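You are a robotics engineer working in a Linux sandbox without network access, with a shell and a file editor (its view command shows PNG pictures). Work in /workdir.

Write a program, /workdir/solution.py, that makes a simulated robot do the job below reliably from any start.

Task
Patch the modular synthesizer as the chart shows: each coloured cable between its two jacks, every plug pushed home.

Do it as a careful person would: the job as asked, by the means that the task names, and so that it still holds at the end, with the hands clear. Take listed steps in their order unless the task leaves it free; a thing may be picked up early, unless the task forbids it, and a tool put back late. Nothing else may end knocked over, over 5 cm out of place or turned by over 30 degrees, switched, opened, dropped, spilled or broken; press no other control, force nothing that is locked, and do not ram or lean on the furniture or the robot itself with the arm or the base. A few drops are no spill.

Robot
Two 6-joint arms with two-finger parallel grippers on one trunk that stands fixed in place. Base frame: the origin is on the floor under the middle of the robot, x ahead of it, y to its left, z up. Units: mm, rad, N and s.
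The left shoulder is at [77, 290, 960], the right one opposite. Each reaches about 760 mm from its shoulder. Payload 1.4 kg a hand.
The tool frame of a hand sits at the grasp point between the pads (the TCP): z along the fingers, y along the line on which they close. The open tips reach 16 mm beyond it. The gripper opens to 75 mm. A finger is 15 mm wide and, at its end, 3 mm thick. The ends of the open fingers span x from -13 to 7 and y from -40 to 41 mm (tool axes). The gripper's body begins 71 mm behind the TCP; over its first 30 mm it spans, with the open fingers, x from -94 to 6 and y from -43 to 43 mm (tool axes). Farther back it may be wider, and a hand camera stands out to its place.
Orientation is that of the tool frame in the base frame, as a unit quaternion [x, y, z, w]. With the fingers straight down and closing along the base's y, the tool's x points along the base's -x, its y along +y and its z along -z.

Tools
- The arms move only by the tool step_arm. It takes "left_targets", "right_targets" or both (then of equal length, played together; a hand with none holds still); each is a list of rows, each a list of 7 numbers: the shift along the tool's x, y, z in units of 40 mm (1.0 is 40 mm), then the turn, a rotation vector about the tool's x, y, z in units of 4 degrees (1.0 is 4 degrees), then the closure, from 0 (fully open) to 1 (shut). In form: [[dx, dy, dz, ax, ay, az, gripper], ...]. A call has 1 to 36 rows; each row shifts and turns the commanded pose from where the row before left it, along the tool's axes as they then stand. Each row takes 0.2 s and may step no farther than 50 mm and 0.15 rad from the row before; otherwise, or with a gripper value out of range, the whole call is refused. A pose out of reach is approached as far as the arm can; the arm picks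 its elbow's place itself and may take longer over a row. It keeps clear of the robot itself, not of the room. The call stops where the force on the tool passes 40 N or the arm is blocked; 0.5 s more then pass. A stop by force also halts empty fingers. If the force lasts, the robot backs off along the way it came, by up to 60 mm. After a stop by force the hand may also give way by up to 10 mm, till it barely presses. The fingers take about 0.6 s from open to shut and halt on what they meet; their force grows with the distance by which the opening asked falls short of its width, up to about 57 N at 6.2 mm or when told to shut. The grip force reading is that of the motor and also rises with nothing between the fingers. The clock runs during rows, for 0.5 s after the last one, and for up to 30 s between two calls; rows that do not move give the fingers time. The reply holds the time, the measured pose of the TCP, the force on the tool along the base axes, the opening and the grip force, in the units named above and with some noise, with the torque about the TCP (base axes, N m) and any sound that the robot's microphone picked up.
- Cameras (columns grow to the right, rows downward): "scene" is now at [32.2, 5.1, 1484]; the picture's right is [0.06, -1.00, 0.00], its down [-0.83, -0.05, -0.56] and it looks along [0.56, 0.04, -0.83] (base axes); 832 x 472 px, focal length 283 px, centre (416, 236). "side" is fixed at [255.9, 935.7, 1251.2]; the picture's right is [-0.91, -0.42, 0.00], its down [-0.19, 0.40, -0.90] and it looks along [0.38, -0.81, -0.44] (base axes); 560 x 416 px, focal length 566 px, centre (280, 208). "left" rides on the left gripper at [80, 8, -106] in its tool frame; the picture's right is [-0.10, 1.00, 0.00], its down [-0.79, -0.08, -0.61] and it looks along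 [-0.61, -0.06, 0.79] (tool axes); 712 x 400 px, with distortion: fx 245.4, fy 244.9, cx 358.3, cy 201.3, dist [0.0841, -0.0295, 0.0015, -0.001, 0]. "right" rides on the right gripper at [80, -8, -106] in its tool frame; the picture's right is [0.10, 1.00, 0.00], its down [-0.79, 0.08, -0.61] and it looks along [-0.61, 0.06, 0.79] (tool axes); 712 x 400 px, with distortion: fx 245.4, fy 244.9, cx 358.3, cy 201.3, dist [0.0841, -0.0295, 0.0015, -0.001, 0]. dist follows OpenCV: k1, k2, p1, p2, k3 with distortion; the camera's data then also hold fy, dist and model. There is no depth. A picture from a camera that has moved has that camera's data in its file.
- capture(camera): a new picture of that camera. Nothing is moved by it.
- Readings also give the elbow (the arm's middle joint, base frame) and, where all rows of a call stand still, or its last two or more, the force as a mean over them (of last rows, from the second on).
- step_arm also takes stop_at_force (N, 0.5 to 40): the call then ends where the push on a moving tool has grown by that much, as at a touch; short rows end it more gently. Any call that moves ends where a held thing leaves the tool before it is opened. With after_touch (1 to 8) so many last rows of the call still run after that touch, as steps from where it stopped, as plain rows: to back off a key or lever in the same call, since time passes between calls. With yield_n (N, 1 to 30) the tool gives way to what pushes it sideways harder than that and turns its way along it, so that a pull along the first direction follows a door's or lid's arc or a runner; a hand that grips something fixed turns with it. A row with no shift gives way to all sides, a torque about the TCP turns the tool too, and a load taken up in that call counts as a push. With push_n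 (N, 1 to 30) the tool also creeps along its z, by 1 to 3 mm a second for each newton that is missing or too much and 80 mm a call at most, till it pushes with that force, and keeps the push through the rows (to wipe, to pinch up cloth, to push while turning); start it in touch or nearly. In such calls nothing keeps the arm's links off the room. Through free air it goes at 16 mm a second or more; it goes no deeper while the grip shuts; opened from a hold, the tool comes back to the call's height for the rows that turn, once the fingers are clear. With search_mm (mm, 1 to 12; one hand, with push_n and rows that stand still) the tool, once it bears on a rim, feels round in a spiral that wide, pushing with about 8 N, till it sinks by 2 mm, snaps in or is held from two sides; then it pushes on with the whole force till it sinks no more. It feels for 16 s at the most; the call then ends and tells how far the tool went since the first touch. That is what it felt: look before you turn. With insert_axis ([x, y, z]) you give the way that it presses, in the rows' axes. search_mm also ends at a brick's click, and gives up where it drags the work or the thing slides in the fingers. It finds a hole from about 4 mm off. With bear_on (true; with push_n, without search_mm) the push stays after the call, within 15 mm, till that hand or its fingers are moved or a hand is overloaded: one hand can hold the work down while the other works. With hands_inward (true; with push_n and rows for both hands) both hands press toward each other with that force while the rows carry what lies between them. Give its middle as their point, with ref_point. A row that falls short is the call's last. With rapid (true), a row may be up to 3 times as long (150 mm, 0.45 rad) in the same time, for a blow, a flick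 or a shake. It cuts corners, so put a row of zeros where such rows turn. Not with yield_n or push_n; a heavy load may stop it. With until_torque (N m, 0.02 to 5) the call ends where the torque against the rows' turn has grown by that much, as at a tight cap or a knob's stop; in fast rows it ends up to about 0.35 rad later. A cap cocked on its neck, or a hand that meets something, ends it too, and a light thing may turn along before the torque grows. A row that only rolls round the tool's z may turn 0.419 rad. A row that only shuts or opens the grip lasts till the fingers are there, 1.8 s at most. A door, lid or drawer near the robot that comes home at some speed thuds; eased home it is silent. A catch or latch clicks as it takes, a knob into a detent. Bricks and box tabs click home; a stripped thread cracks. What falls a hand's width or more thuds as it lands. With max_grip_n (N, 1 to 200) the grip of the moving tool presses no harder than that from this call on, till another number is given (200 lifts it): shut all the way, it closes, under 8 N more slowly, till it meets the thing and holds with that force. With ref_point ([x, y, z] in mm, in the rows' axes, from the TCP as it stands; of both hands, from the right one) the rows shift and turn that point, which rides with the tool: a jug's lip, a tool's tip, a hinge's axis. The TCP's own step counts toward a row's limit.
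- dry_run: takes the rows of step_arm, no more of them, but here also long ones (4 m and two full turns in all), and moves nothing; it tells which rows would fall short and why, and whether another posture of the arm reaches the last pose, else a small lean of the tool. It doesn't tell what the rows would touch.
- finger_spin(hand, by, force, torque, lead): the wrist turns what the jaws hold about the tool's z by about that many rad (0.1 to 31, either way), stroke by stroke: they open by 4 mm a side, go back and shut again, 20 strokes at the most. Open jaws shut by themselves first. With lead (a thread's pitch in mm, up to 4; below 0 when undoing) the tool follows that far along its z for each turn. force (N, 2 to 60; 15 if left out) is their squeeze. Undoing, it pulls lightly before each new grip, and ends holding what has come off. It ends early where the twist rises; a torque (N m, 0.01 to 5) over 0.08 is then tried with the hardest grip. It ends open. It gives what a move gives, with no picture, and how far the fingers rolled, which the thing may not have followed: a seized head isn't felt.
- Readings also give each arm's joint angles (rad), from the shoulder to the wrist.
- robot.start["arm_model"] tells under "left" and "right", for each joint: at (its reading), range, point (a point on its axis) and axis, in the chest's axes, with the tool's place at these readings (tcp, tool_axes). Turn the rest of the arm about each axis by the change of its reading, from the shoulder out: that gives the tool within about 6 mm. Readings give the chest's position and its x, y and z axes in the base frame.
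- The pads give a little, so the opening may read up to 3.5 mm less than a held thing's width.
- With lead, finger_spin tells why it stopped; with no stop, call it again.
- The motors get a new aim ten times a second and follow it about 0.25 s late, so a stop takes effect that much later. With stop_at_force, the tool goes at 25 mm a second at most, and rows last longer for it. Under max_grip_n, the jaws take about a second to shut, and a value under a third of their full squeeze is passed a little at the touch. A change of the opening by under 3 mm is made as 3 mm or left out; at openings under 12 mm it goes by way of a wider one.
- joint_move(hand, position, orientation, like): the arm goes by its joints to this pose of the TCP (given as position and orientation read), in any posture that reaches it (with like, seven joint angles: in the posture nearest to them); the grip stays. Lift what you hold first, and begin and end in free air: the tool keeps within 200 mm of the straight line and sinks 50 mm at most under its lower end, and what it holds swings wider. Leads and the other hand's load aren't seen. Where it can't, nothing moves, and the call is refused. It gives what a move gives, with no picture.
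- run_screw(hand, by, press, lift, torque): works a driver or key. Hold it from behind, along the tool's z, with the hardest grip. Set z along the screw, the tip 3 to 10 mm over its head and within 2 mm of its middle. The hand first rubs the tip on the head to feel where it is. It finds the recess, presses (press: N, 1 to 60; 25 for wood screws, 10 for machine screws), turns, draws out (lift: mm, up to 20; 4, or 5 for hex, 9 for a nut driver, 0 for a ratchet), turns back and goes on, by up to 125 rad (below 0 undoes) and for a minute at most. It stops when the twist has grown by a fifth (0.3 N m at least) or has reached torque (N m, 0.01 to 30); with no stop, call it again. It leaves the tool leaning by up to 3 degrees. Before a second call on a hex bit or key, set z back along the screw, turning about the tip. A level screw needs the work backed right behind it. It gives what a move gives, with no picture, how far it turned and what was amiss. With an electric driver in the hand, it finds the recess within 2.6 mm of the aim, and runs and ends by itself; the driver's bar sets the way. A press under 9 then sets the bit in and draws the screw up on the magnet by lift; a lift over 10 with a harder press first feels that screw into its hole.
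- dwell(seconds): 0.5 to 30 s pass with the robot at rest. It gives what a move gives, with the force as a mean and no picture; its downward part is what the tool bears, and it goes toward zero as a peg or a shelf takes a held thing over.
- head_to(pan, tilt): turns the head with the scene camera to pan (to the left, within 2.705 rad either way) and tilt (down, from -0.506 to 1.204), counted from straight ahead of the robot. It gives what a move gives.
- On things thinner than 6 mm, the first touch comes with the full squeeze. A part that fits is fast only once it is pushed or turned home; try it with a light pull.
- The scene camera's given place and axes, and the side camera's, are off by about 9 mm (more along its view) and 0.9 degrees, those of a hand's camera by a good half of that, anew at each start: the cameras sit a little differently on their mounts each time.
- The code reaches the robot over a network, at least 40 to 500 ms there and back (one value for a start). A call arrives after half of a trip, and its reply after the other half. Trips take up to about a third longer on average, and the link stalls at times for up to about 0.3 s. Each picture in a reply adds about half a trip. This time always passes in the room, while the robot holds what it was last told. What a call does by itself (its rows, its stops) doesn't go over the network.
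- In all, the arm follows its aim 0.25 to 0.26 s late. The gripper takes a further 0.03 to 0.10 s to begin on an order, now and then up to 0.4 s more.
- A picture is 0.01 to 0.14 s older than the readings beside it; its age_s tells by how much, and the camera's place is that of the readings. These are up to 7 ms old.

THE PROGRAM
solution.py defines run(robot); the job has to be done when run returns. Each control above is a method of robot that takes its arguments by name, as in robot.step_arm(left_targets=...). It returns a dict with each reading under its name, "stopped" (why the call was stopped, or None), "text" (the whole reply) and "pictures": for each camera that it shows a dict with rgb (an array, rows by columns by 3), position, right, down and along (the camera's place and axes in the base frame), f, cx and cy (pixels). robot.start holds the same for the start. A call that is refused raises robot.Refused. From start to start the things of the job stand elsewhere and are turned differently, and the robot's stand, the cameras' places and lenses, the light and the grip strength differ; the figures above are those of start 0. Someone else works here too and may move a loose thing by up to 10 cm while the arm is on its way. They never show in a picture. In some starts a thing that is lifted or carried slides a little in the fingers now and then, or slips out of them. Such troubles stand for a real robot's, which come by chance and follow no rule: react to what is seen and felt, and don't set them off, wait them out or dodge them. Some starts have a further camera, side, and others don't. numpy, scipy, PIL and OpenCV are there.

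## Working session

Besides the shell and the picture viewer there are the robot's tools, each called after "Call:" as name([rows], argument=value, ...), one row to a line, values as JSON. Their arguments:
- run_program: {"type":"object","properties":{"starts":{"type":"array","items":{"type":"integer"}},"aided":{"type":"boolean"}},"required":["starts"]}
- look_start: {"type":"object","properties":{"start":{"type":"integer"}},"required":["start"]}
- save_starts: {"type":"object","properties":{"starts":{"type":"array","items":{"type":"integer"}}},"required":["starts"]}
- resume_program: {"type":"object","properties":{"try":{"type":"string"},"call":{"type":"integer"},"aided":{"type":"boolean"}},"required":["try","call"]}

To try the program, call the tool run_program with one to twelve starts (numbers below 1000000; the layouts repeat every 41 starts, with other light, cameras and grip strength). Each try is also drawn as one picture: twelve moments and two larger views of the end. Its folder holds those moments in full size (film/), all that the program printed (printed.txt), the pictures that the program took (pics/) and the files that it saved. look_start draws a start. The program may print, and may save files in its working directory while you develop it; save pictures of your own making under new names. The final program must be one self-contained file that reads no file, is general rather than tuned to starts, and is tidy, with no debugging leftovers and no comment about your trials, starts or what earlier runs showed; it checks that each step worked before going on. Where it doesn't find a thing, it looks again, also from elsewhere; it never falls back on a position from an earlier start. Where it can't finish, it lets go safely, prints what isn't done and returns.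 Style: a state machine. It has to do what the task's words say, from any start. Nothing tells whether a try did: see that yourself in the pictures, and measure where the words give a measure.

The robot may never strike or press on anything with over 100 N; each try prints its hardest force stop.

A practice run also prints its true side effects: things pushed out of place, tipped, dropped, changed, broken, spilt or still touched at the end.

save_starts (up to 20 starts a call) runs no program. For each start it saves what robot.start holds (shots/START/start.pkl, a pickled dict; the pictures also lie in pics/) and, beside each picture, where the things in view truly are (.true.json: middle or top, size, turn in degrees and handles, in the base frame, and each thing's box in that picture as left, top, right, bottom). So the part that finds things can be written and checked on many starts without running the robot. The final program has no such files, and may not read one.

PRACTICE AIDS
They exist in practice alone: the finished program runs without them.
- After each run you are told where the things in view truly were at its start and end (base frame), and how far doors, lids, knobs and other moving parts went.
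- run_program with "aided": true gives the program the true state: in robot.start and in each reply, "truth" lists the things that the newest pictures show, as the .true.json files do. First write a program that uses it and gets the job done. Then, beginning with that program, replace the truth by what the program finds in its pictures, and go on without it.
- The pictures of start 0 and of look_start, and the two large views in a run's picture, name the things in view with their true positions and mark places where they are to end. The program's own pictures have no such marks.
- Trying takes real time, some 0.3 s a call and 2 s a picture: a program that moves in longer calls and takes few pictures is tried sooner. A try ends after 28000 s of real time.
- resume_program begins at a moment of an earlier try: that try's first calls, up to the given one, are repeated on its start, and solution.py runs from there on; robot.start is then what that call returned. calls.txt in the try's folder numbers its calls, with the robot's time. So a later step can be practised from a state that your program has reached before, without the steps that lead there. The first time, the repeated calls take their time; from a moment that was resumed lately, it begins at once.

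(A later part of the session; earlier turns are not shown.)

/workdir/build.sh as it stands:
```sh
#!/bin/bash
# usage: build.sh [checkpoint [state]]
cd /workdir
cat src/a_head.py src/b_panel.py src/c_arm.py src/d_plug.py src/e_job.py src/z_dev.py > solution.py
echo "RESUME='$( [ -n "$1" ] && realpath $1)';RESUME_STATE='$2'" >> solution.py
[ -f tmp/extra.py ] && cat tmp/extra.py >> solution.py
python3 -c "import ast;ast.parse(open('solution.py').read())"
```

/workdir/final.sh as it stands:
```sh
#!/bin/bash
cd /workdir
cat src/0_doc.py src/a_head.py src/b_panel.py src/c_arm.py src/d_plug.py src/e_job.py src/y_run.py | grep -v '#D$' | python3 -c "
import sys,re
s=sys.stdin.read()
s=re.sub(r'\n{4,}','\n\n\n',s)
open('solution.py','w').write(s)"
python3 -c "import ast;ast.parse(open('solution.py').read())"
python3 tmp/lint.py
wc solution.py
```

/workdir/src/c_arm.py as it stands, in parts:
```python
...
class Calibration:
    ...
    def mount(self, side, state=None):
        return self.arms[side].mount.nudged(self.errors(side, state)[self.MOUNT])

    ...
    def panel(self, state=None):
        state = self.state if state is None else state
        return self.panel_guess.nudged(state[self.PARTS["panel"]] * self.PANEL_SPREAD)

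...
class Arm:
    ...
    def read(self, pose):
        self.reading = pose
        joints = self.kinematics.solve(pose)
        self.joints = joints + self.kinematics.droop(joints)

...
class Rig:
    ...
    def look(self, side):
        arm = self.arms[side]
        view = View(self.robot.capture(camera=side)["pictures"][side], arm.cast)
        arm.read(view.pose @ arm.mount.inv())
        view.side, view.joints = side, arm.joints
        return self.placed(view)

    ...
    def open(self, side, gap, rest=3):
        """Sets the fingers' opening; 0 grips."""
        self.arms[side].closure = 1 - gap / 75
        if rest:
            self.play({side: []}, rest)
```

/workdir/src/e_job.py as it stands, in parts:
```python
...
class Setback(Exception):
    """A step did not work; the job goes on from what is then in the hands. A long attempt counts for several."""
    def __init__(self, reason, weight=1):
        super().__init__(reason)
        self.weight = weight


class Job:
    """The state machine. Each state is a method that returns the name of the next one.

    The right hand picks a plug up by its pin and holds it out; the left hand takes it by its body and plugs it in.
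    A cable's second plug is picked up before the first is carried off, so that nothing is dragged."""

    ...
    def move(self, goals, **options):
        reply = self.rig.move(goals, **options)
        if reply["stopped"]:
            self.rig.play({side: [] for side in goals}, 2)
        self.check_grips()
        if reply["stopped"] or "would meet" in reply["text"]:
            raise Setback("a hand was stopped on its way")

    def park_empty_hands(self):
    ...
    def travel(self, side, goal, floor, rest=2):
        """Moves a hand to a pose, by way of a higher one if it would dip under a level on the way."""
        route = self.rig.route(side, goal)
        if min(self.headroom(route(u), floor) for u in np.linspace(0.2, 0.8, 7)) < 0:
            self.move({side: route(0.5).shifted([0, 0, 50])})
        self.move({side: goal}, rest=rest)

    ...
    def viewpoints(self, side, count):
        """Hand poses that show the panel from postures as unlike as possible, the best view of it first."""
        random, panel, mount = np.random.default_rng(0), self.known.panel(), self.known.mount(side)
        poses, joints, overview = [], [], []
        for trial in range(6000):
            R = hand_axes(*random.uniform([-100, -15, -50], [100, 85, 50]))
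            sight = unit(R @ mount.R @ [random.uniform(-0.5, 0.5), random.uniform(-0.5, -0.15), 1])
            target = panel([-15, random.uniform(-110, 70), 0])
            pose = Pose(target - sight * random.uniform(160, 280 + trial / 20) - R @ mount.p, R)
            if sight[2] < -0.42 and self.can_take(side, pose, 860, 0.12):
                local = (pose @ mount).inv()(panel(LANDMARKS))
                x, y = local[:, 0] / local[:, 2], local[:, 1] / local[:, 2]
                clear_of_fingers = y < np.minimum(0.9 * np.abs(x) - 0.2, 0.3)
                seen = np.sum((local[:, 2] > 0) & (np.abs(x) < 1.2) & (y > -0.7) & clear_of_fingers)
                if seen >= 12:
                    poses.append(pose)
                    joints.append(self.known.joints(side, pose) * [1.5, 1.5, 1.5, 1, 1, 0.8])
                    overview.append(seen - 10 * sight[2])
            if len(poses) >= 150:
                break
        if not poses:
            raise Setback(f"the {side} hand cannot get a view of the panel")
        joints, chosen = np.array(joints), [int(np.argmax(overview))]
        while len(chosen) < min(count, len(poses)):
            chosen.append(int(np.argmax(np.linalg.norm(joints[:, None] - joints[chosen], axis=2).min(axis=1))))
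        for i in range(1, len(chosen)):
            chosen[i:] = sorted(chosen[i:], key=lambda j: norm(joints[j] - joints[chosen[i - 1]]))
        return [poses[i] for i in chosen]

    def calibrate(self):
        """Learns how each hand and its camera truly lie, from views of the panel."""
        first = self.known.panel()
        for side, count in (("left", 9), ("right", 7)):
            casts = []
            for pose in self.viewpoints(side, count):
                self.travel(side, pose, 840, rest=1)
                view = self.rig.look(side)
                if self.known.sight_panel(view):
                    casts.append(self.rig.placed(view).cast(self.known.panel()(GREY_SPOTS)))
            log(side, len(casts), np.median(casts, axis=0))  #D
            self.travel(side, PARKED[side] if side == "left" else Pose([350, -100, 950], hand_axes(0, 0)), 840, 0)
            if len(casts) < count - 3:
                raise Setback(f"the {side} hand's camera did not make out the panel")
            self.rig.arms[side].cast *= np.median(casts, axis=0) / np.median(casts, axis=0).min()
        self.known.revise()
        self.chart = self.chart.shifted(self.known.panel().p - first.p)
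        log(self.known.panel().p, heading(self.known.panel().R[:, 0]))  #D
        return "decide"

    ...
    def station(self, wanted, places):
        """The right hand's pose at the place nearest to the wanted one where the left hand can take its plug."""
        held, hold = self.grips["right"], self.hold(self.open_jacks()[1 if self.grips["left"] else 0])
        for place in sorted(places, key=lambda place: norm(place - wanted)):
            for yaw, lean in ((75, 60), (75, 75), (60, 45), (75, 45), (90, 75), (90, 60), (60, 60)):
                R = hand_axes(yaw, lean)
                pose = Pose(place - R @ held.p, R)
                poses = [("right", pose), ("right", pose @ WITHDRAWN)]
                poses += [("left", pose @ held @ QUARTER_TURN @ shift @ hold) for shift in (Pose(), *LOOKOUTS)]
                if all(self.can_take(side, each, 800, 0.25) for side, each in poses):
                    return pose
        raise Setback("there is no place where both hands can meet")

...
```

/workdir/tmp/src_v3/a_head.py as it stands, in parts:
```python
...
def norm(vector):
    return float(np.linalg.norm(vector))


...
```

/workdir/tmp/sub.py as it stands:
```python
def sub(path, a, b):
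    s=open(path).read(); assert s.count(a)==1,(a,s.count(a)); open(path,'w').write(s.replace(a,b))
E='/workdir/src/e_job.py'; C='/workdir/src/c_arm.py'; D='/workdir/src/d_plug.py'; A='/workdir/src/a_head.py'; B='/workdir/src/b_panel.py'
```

```bash
cd /workdir; grep -l "would meet" runs/*/log.txt | while read f; do echo "$f $(grep -c 'would meet' $f) $(grep 'would meet' $f | head -1 | cut -c1-200)"; done | tail -30; echo; grep -H "stopped on its way" runs/0[345]*/printed.txt | cut -c1-150 | tail -30; ls runs/053_start425461; sed -n 30,40p runs/053_start425461/calls.txt | cut -c1-200
```

```text
runs/028_start11056/log.txt 29 [446 t734 w549]    # step_arm {} ['right hand out of reach, approached as far as the arm can: row 8 (row 8: the arm would meet the other arm; short by 8.0 mm and 0.105 rad)']
runs/028_start2071/log.txt 1 [188 t313 w282]    # step_arm {} ['left hand out of reach, approached as far as the arm can: row 5 (row 5: the arm would meet the other arm; short by 20.0 mm and 0.0 rad)', 'the left forearm leant on 
runs/028_start220/log.txt 12 [216 t350 w290]    # step_arm {} ['left hand out of reach, approached as far as the arm can: row 9 (row 9: the arm would meet the other arm; short by 6.0 mm and 0.035 rad)']
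runs/028_start3097/log.txt 22 [484 t766 w663]    # step_arm {} ['left hand out of reach, approached as far as the arm can: row 2 (row 2: the arm would meet the other arm; short by 5.0 mm and 0.035 rad)']
runs/028_start5026/log.txt 9 [172 t330 w265]    # step_arm {} ['left hand out of reach, approached as far as the arm can: row 9 (row 9: the arm would meet the other arm; short by 7.0 mm and 0.052 rad)']
runs/028_start7036/log.txt 6 [57 t105 w83]    # step_arm {'stop_at_force': 8} ['right hand out of reach, approached as far as the arm can: row 1 (row 1: the arm would meet the other arm; short by 3.0 mm and 0.0 rad)']
runs/028_start9046/log.txt 22 [593 t1118 w855]    # step_arm {} ['right hand out of reach, approached as far as the arm can: row 5 (row 5: the arm would meet the other arm; short by 4.0 mm and 0.0 rad)']
runs/030_start2071/log.txt 20 [93 t179 w107]    # step_arm {} ['right hand out of reach, approached as far as the arm can: row 4 (row 4: the arm would meet the other arm; short by 12.0 mm and 0.105 rad)']
runs/030_start220/log.txt 10 [105 t192 w113]    # step_arm {} ['right hand out of reach, approached as far as the arm can: row 4 (row 4: the arm would meet the other arm; short by 12.0 mm and 0.105 rad)']
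runs/030_start5026/log.txt 15 [185 t368 w259]    # step_arm {} ['right hand out of reach, approached as far as the arm can: row 3 (row 3: the arm would meet the other arm; short by 8.0 mm and 0.07 rad)']
runs/030_start9046/log.txt 1 [478 t942 w807]    # step_arm {} ['right hand out of reach, approached as far as the arm can: row 3 (row 3: the arm would meet the other arm; short by 5.0 mm and 0.035 rad)']
runs/053_start425461/log.txt 3 [35 t86 w38]    # step_arm {} ['right hand out of reach, approached as far as the arm can: row 9 (row 9: the arm would meet the other arm; short by 10.0 mm and 0.035 rad)']

runs/030_start220/printed.txt:purple, catch: a hand was stopped on its way
runs/030_start220/printed.txt:purple, catch: a hand was stopped on its way
runs/030_start220/printed.txt:purple, catch: a hand was stopped on its way
runs/030_start220/printed.txt:blue, catch: a hand was stopped on its way
runs/030_start220/printed.txt:blue, catch: a hand was stopped on its way
runs/030_start220/printed.txt:blue, catch: a hand was stopped on its way
runs/030_start5026/printed.txt:yellow, catch: a hand was stopped on its way
runs/030_start5026/printed.txt:red, catch: a hand was stopped on its way
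runs/030_start5026/printed.txt:red, catch: a hand was stopped on its way
runs/030_start5026/printed.txt:red, catch: a hand was stopped on its way
runs/030_start5026/printed.txt:purple, catch: a hand was stopped on its way
runs/030_start5026/printed.txt:purple, catch: a hand was stopped on its way
runs/030_start5026/printed.txt:purple, catch: a hand was stopped on its way
runs/030_start5026/printed.txt:blue, catch: a hand was stopped on its way
runs/030_start5026/printed.txt:blue, catch: a hand was stopped on its way
runs/030_start5026/printed.txt:blue, catch: a hand was stopped on its way
runs/030_start5026/printed.txt:blue, recover: a hand was stopped on its way
runs/030_start5026/printed.txt:blue, catch: a hand was stopped on its way
runs/030_start5026/printed.txt:blue, recover: a hand was stopped on its way
runs/030_start5026/printed.txt:blue, catch: a hand was stopped on its way
runs/030_start5026/printed.txt:blue, catch: a hand was stopped on its way
runs/030_start9046/printed.txt:blue, catch: a hand was stopped on its way
runs/032_start7036/printed.txt:purple, recover: a hand was stopped on its way
runs/032_start9046/printed.txt:blue, take: a hand was stopped on its way
runs/052_start425461/printed.txt:start, calibrate: a hand was stopped on its way
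runs/052_start425461/printed.txt:start, calibrate: a hand was stopped on its way
runs/052_start425461/printed.txt:start, calibrate: a hand was stopped on its way
runs/053_start425461/printed.txt:start, calibrate: a hand was stopped on its way
runs/053_start425461/printed.txt:start, calibrate: a hand was stopped on its way
runs/053_start425461/printed.txt:start, calibrate: a hand was stopped on its way
calls.txt
ck_000_survey.pk
ck_003_calibrate.pk
ck_037_recover.pk
ck_038_survey.pk
ck_041_calibrate.pk
ck_075_recover.pk
ck_076_survey.pk
ck_079_calibrate.pk
ck_113_recover.pk
ck_114_finish.pk
ck_118_report.pk
film
film.png
log.txt
p_003_scene.json
p_003_scene.png
p_005_left.json
p_005_left.png
p_007_left.json
p_007_left.png
p_009_left.json
p_009_left.png
p_011_left.json
p_011_left.png
p_013_left.json
p_013_left.png
p_015_left.json
p_015_left.png
p_017_left.json
p_017_left.png
p_019_left.json
p_019_left.png
p_021_left.json
p_021_left.png
p_024_right.json
p_024_right.png
p_026_right.json
p_026_right.png
p_028_right.json
p_028_right.png
p_030_right.json
p_030_right.png
p_032_right.json
p_032_right.png
p_034_right.json
p_034_right.png
p_036_side.json
p_036_side.png
p_037_scene.json
p_037_scene.png
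p_041_scene.json
p_041_scene.png
p_043_left.json
p_043_left.png
p_045_left.json
p_045_left.png
p_047_left.json
p_047_left.png
p_049_left.json
p_049_left.png
p_051_left.json
p_051_left.png
p_053_left.json
p_053_left.png
p_055_left.json
p_055_left.png
p_057_left.json
p_057_left.png
p_059_left.json
p_059_left.png
p_062_right.json
p_062_right.png
p_064_right.json
p_064_right.png
p_066_right.json
p_066_right.png
p_068_right.json
p_068_right.png
p_070_right.json
p_070_right.png
p_072_right.json
p_072_right.png
p_074_side.json
p_074_side.png
p_075_scene.json
p_075_scene.png
p_079_scene.json
p_079_scene.png
p_081_left.json
p_081_left.png
p_083_left.json
p_083_left.png
p_085_left.json
p_085_left.png
p_087_left.json
p_087_left.png
p_089_left.json
p_089_left.png
p_091_left.json
p_091_left.png
p_093_left.json
p_093_left.png
p_095_left.json
p_095_left.png
p_097_left.json
p_097_left.png
p_100_right.json
p_100_right.png
p_102_right.json
p_102_right.png
p_104_right.json
p_104_right.png
p_106_right.json
p_106_right.png
p_108_right.json
p_108_right.png
p_110_right.json
p_110_right.png
p_112_side.json
p_112_side.png
p_113_scene.json
p_113_scene.png
p_117_side.json
p_117_side.png
p_118_scene.json
p_118_scene.png
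pics
printed.txt
solution.py
30 73.6 s capture
31 76.3 s step_arm
32 76.7 s capture
33 82.2 s step_arm
34 82.5 s capture
35 85.5 s step_arm
36 85.8 s capture
37 86.3 s capture
38 88.0 s step_arm
39 93.1 s step_arm
40 94.4 s head_to
```

```bash
cd /workdir; sed -n 1,40p src/a_head.py; cat src/z_dev.py | head -120
```

```text
import copy
from itertools import combinations, product

import cv2
import numpy as np
from scipy.optimize import least_squares
from scipy.spatial.transform import Rotation

# ---------------------------------------------------------------- geometry

UP = np.array([0.0, 0.0, 1.0])


def turn(vector):
    """The rotation matrix of a rotation vector (rad)."""
    return cv2.Rodrigues(np.asarray(vector, float))[0]


def turn_vector(matrix):
    return Rotation.from_matrix(matrix).as_rotvec()


def about_x(degrees):
    return turn([np.radians(degrees), 0, 0])


def about_y(degrees):
    return turn([0, np.radians(degrees), 0])


def about_z(degrees):
    return turn([0, 0, np.radians(degrees)])


def unit(vector):
    vector = np.asarray(vector, float)
    return vector / np.maximum(np.linalg.norm(vector, axis=-1, keepdims=True), 1e-9)


def norm(vector):


# ---------------------------------------------------------------- development harness
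import pickle, time, os
np.set_printoptions(precision=2, suppress=True, linewidth=200)
KEYS = ('t:', 'left_', 'right_', 'chest', 'head', 'left joints', 'right joints')
class Spy:
    def __init__(s, robot, n=0): s.r = robot; s.n = n; s.start = robot.start; s.Refused = robot.Refused; s.t0 = time.time(); s.truth = None; s.t = 0
    def __getattr__(s, name):
        def call(**kw):
            r = getattr(s.r, name)(**kw); s.n += 1; s.truth = r.get('truth', s.truth); s.t = r.get('t', s.t)
            for c, pic in (r.get('pictures') or {}).items():
                import json
                cv2.imwrite('p_%03d_%s.png' % (s.n, c), pic['rgb'][..., ::-1], [cv2.IMWRITE_PNG_COMPRESSION, 1])
                json.dump({k: np.asarray(v).tolist() for k, v in pic.items() if k != 'rgb'}, open('p_%03d_%s.json' % (s.n, c), 'w'))
            notes = [l for l in r['text'].split('\n') if l and not l.startswith(KEYS) and not l.startswith('stops so far')]
            if name != 'capture' and notes and not (len(notes) == 1 and 'as much as was asked' in notes[0]): log('   #', name, {k: v for k, v in kw.items() if 'targets' not in k}, [n[:330] for n in notes])
            return r
        return call
SPY = [None]
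def log(*a):
    with open('log.txt', 'a') as f: print('[%d t%.0f w%.0f]' % (SPY[0].n, SPY[0].t, time.time() - SPY[0].t0), *[round(float(x), 2) if isinstance(x, (float, np.floating)) else x for x in a], file=f)
def freeze(o, memo):
    if isinstance(o, Spy): return ('@spy',)
    if isinstance(o, dict): return {k: freeze(v, memo) for k, v in o.items() if k != 'sightings'}
    if isinstance(o, (list, tuple, set)): return type(o)(freeze(v, memo) for v in o)
    if type(o).__name__ in globals() and hasattr(o, '__dict__') and not isinstance(o, np.ndarray):
        if id(o) in memo: return ('@ref', id(o))
        memo[id(o)] = 1; return ('@obj', id(o), type(o).__name__, freeze(o.__dict__, memo))
    return o
def thaw(o, memo):
    if isinstance(o, tuple) and o and isinstance(o[0], str) and o[0][:1] == '@':
        if o[0] == '@spy': return SPY[0]
        if o[0] == '@ref': return memo[o[1]]
        x = memo[o[1]] = object.__new__(globals()[o[2]]); x.__dict__.update(thaw(o[3], memo))
        if o[2] == 'Calibration': x.sightings = []
        return x
    if isinstance(o, dict): return {k: thaw(v, memo) for k, v in o.items()}
    if isinstance(o, (list, tuple, set)): return type(o)(thaw(v, memo) for v in o)
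    return o
def checkpoint(job, state):
    log('=====', state, job.colour); pickle.dump((SPY[0].n, state, freeze(job, {})), open('ck_%03d_%s.pk' % (SPY[0].n, state), 'wb'))
def note(tag, view, **kw):
    pickle.dump(dict(tag=tag, n=SPY[0].n, side=getattr(view, 'side', 'scene'), pose=(view.pose.p, view.pose.R), **freeze(kw, {})), open('v_%03d_%s.pk' % (SPY[0].n, tag), 'wb'))
def snap(*cams):
    for c in cams or ('side',):
        try: SPY[0].capture(camera=c)
        except SPY[0].Refused: pass
def true_plugs(col):
    out = []
    for t in SPY[0].truth or []:
        if t['name'] == col + ' mini plug':
            y = np.radians(t['yaw']); a = np.radians(t['tilt']); ax = -np.array([-np.sin(a) * np.sin(y), np.sin(a) * np.cos(y), np.cos(a)])
            out.append((np.array(t['centre']) + 11 * ax, ax))
    return out
def compare(col, P):
    T = [t for t in SPY[0].truth or [] if t['name'] == col + ' mini plug']
    if T:
        c = P([0, 0, -11]); t = min(T, key=lambda t: norm(t['centre'] - c)); e = t['centre'] - c
        log('   truth-est', e, 'in plug frame', P.R.T @ e, 'tilt', t['tilt'], 'est %.0f' % np.degrees(np.arccos(-P.R[2, 2])))
_play = Rig.play
def play(self, paths, rest=0, **kw):
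    r = _play(self, paths, rest, **kw)
    if VERBOSE: log('     lag', *[(h[0], np.round(e[:3], 1).tolist(), np.round(np.degrees(e[3:]), 1).tolist(), self.arms[h].force.tolist()) for h in paths for e in [self.arms[h].reading.minus(self.arms[h].aim)]])
    return r
Rig.play = play
VERBOSE = False
def run(robot):
    spy = SPY[0] = Spy(robot)
    if robot.start.get('t', 99) > 0.5:
        spy.n, state, frozen = pickle.load(open(RESUME, 'rb')); job = thaw(frozen, {}); state = RESUME_STATE or state
    else: job, state = Job(spy), 'survey'
    job.work(state)
```

```bash
cd /workdir; cp -r src tmp/src_v4; cat > tmp/e1.py <<'EOF'
exec(open('tmp/sub.py').read())
sub(A, "import copy\nfrom itertools", "import copy\nfrom contextlib import suppress\nfrom itertools")
sub(E, '''        self.weight = weight


class Job:''', '''        self.weight = weight


class Hindered(Setback):
    """A hand has halted short of its goal, untouched, to keep clear of the robot itself."""


class Job:''')
sub(E, '''        if reply["stopped"] or "would meet" in reply["text"]:
            raise Setback("a hand was stopped on its way")
''', '''        if reply["stopped"]:
            raise Setback("a hand was stopped on its way")
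        if "would meet" in reply["text"]:
            raise Hindered("the robot is in its own way")
''')
sub(E, '''        random, panel, mount = np.random.default_rng(0), self.known.panel(), self.known.mount(side)
''', '''        random, panel, mount = np.random.default_rng(self.setbacks[None]), self.known.panel(), self.known.mount(side)
''')
sub(E, '''                self.travel(side, pose, 840, rest=1)
                view = self.rig.look(side)
''', '''                with suppress(Hindered):
                    self.travel(side, pose, 840, rest=1)
                view = self.rig.look(side)
''')
sub(E, '''        for place in sorted(places, key=lambda place: norm(place - wanted)):
''', '''        wanted = wanted - [0, 20 * self.setbacks_in_a_row, 0]
        for place in sorted(places, key=lambda place: norm(place - wanted)):
''')
sub(E, '''        """The right hand's pose at the place nearest to the wanted one where the left hand can take its plug."""
''', '''        """The right hand's pose at the place nearest to the wanted one where the left hand can take its plug.
        After each setback the wanted place lies farther to the right."""
''')
EOF
python3 tmp/e1.py && ./build.sh && ls tmp/extra.py; diff -r tmp/src_v4 src
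```

```text
diff -r tmp/src_v4/a_head.py src/a_head.py
1a2
> from contextlib import suppress
diff -r tmp/src_v4/e_job.py src/e_job.py
36a37,40
> class Hindered(Setback):
>     """A hand has halted short of its goal, untouched, to keep clear of the robot itself."""
> 
> 
123c127
<         if reply["stopped"] or "would meet" in reply["text"]:
---
>         if reply["stopped"]:
124a129,130
>         if "would meet" in reply["text"]:
>             raise Hindered("the robot is in its own way")
182c188
<         random, panel, mount = np.random.default_rng(0), self.known.panel(), self.known.mount(side)
---
>         random, panel, mount = np.random.default_rng(self.setbacks[None]), self.known.panel(), self.known.mount(side)
215c221,222
<                 self.travel(side, pose, 840, rest=1)
---
>                 with suppress(Hindered):
>                     self.travel(side, pose, 840, rest=1)
386c393,394
<         """The right hand's pose at the place nearest to the wanted one where the left hand can take its plug."""
---
>         """The right hand's pose at the place nearest to the wanted one where the left hand can take its plug.
>         After each setback the wanted place lies farther to the right."""
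387a396
>         wanted = wanted - [0, 20 * self.setbacks_in_a_row, 0]ls: cannot access 'tmp/extra.py': No such file or directory
```

Call:
run_program(starts=[425461], aided=true)

```text
start 425461: the program ran to its end; ended at 906 s after 524 calls; force stops 0; side effects: none; picture: runs/054_start425461/film.png
truly, at the start (base frame, mm): yellow synth cable middle [539.0, 50.0, 751.0]; yellow mini plug middle [427.0, 66.0, 754.0], turned -89.0 degrees; yellow mini plug middle [428.0, 30.0, 754.0], turned -89.0 degrees; red synth cable middle [540.0, -20.0, 751.0]; red mini plug middle [429.0, -4.0, 754.0], turned -89.0 degrees; red mini plug middle [429.0, -40.0, 754.0], turned -89.0 degrees; blue synth cable middle [542.0, -160.0, 751.0]; blue mini plug middle [431.0, -144.0, 754.0], turned -89.0 degrees; blue mini plug middle [432.0, -180.0, 754.0], turned -89.0 degrees; green synth cable middle [538.0, 120.0, 751.0]; green mini plug middle [426.0, 136.0, 754.0], turned -89.0 degrees; green mini plug middle [427.0, 100.0, 754.0], turned -89.0 degrees; purple synth cable middle [541.0, -90.0, 751.0]; purple mini plug middle [430.0, -74.0, 754.0], turned -89.0 degrees; purple mini plug middle [430.0, -110.0, 754.0], turned -89.0 degrees; modular gain knob middle [494.0, 225.0, 796.0], turned to 218.0 degrees (shut 0.0, open 270.0)
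truly, at the end (base frame, mm): yellow synth cable middle [522.0, 480.0, 830.0]; yellow mini plug middle [450.0, 452.0, 799.0], turned -7.0 degrees; yellow mini plug middle [462.0, 517.0, 799.0], turned 68.0 degrees; red synth cable middle [510.0, 408.0, 824.0]; red mini plug middle [438.0, 387.0, 799.0], turned -19.0 degrees; red mini plug middle [444.0, 420.0, 799.0], turned 46.0 degrees; blue synth cable middle [480.0, 306.0, 828.0]; blue mini plug middle [413.0, 258.0, 799.0], turned -2.0 degrees; blue mini plug middle [432.0, 355.0, 799.0], turned 59.0 degrees; green synth cable middle [504.0, 402.0, 815.0]; green mini plug middle [425.0, 322.0, 799.0], turned -18.0 degrees; green mini plug middle [501.0, 493.0, 799.0], turned 52.0 degrees; purple synth cable middle [498.0, 285.0, 822.0]; purple mini plug middle [451.0, 233.0, 799.0], turned -10.0 degrees; purple mini plug middle [419.0, 290.0, 799.0], turned 53.0 degrees; modular synthesizer middle [484.0, 362.0, 765.0], turned -101.0 degrees
truly, parts that move: modular gain knob turns from 0 (shut) to 270 (open) degrees: 218 at the start, 218 to 218 on the way, 218 at the end; modular cutoff knob turns from 0 (shut) to 270 (open) degrees: 144 at the start, 144 to 144 on the way, 144 at the end; modular tune knob turns from 0 (shut) to 270 (open) degrees: 107 at the start, 107 to 107 on the way, 107 at the end; modular decay knob turns from 0 (shut) to 270 (open) degrees: 181 at the start, 181 to 181 on the way, 181 at the end; modular tempo knob turns from 0 (shut) to 270 (open) degrees: 70 at the start, 70 to 70 on the way, 70 at the end
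The patch is complete.
```

```bash
cd /workdir; ./final.sh; cp solution.py tmp/final_v3.py; wc -l solution.py; grep -n "#D\|log(\|note(\|snap(\|compare(\|open(" solution.py | grep -v "rig.open\|def open" | head; python3 -c "import ast;ast.parse(open('solution.py').read())"; for s in 844745 279210 248156 931959 268624 518956 405524 33059 489363 952049 440628 264647 662910 651260 963129 40; do echo -n "$s:$((s%41)):$(ls -d runs/*_start$s 2>/dev/null | wc -l) "; done
```

```text
unused attr weight 906
undefined []
 1610  9435 79981 solution.py
1610 solution.py
272:        light = np.log(rgb.astype(np.float32) + 12)
844745:22:0 279210:0:0 248156:24:0 931959:29:0 268624:33:0 518956:19:0 405524:34:0 33059:13:0 489363:28:0 952049:29:0 440628:1:0 264647:33:0 662910:22:0 651260:16:0 963129:39:0 40:40:0 
```

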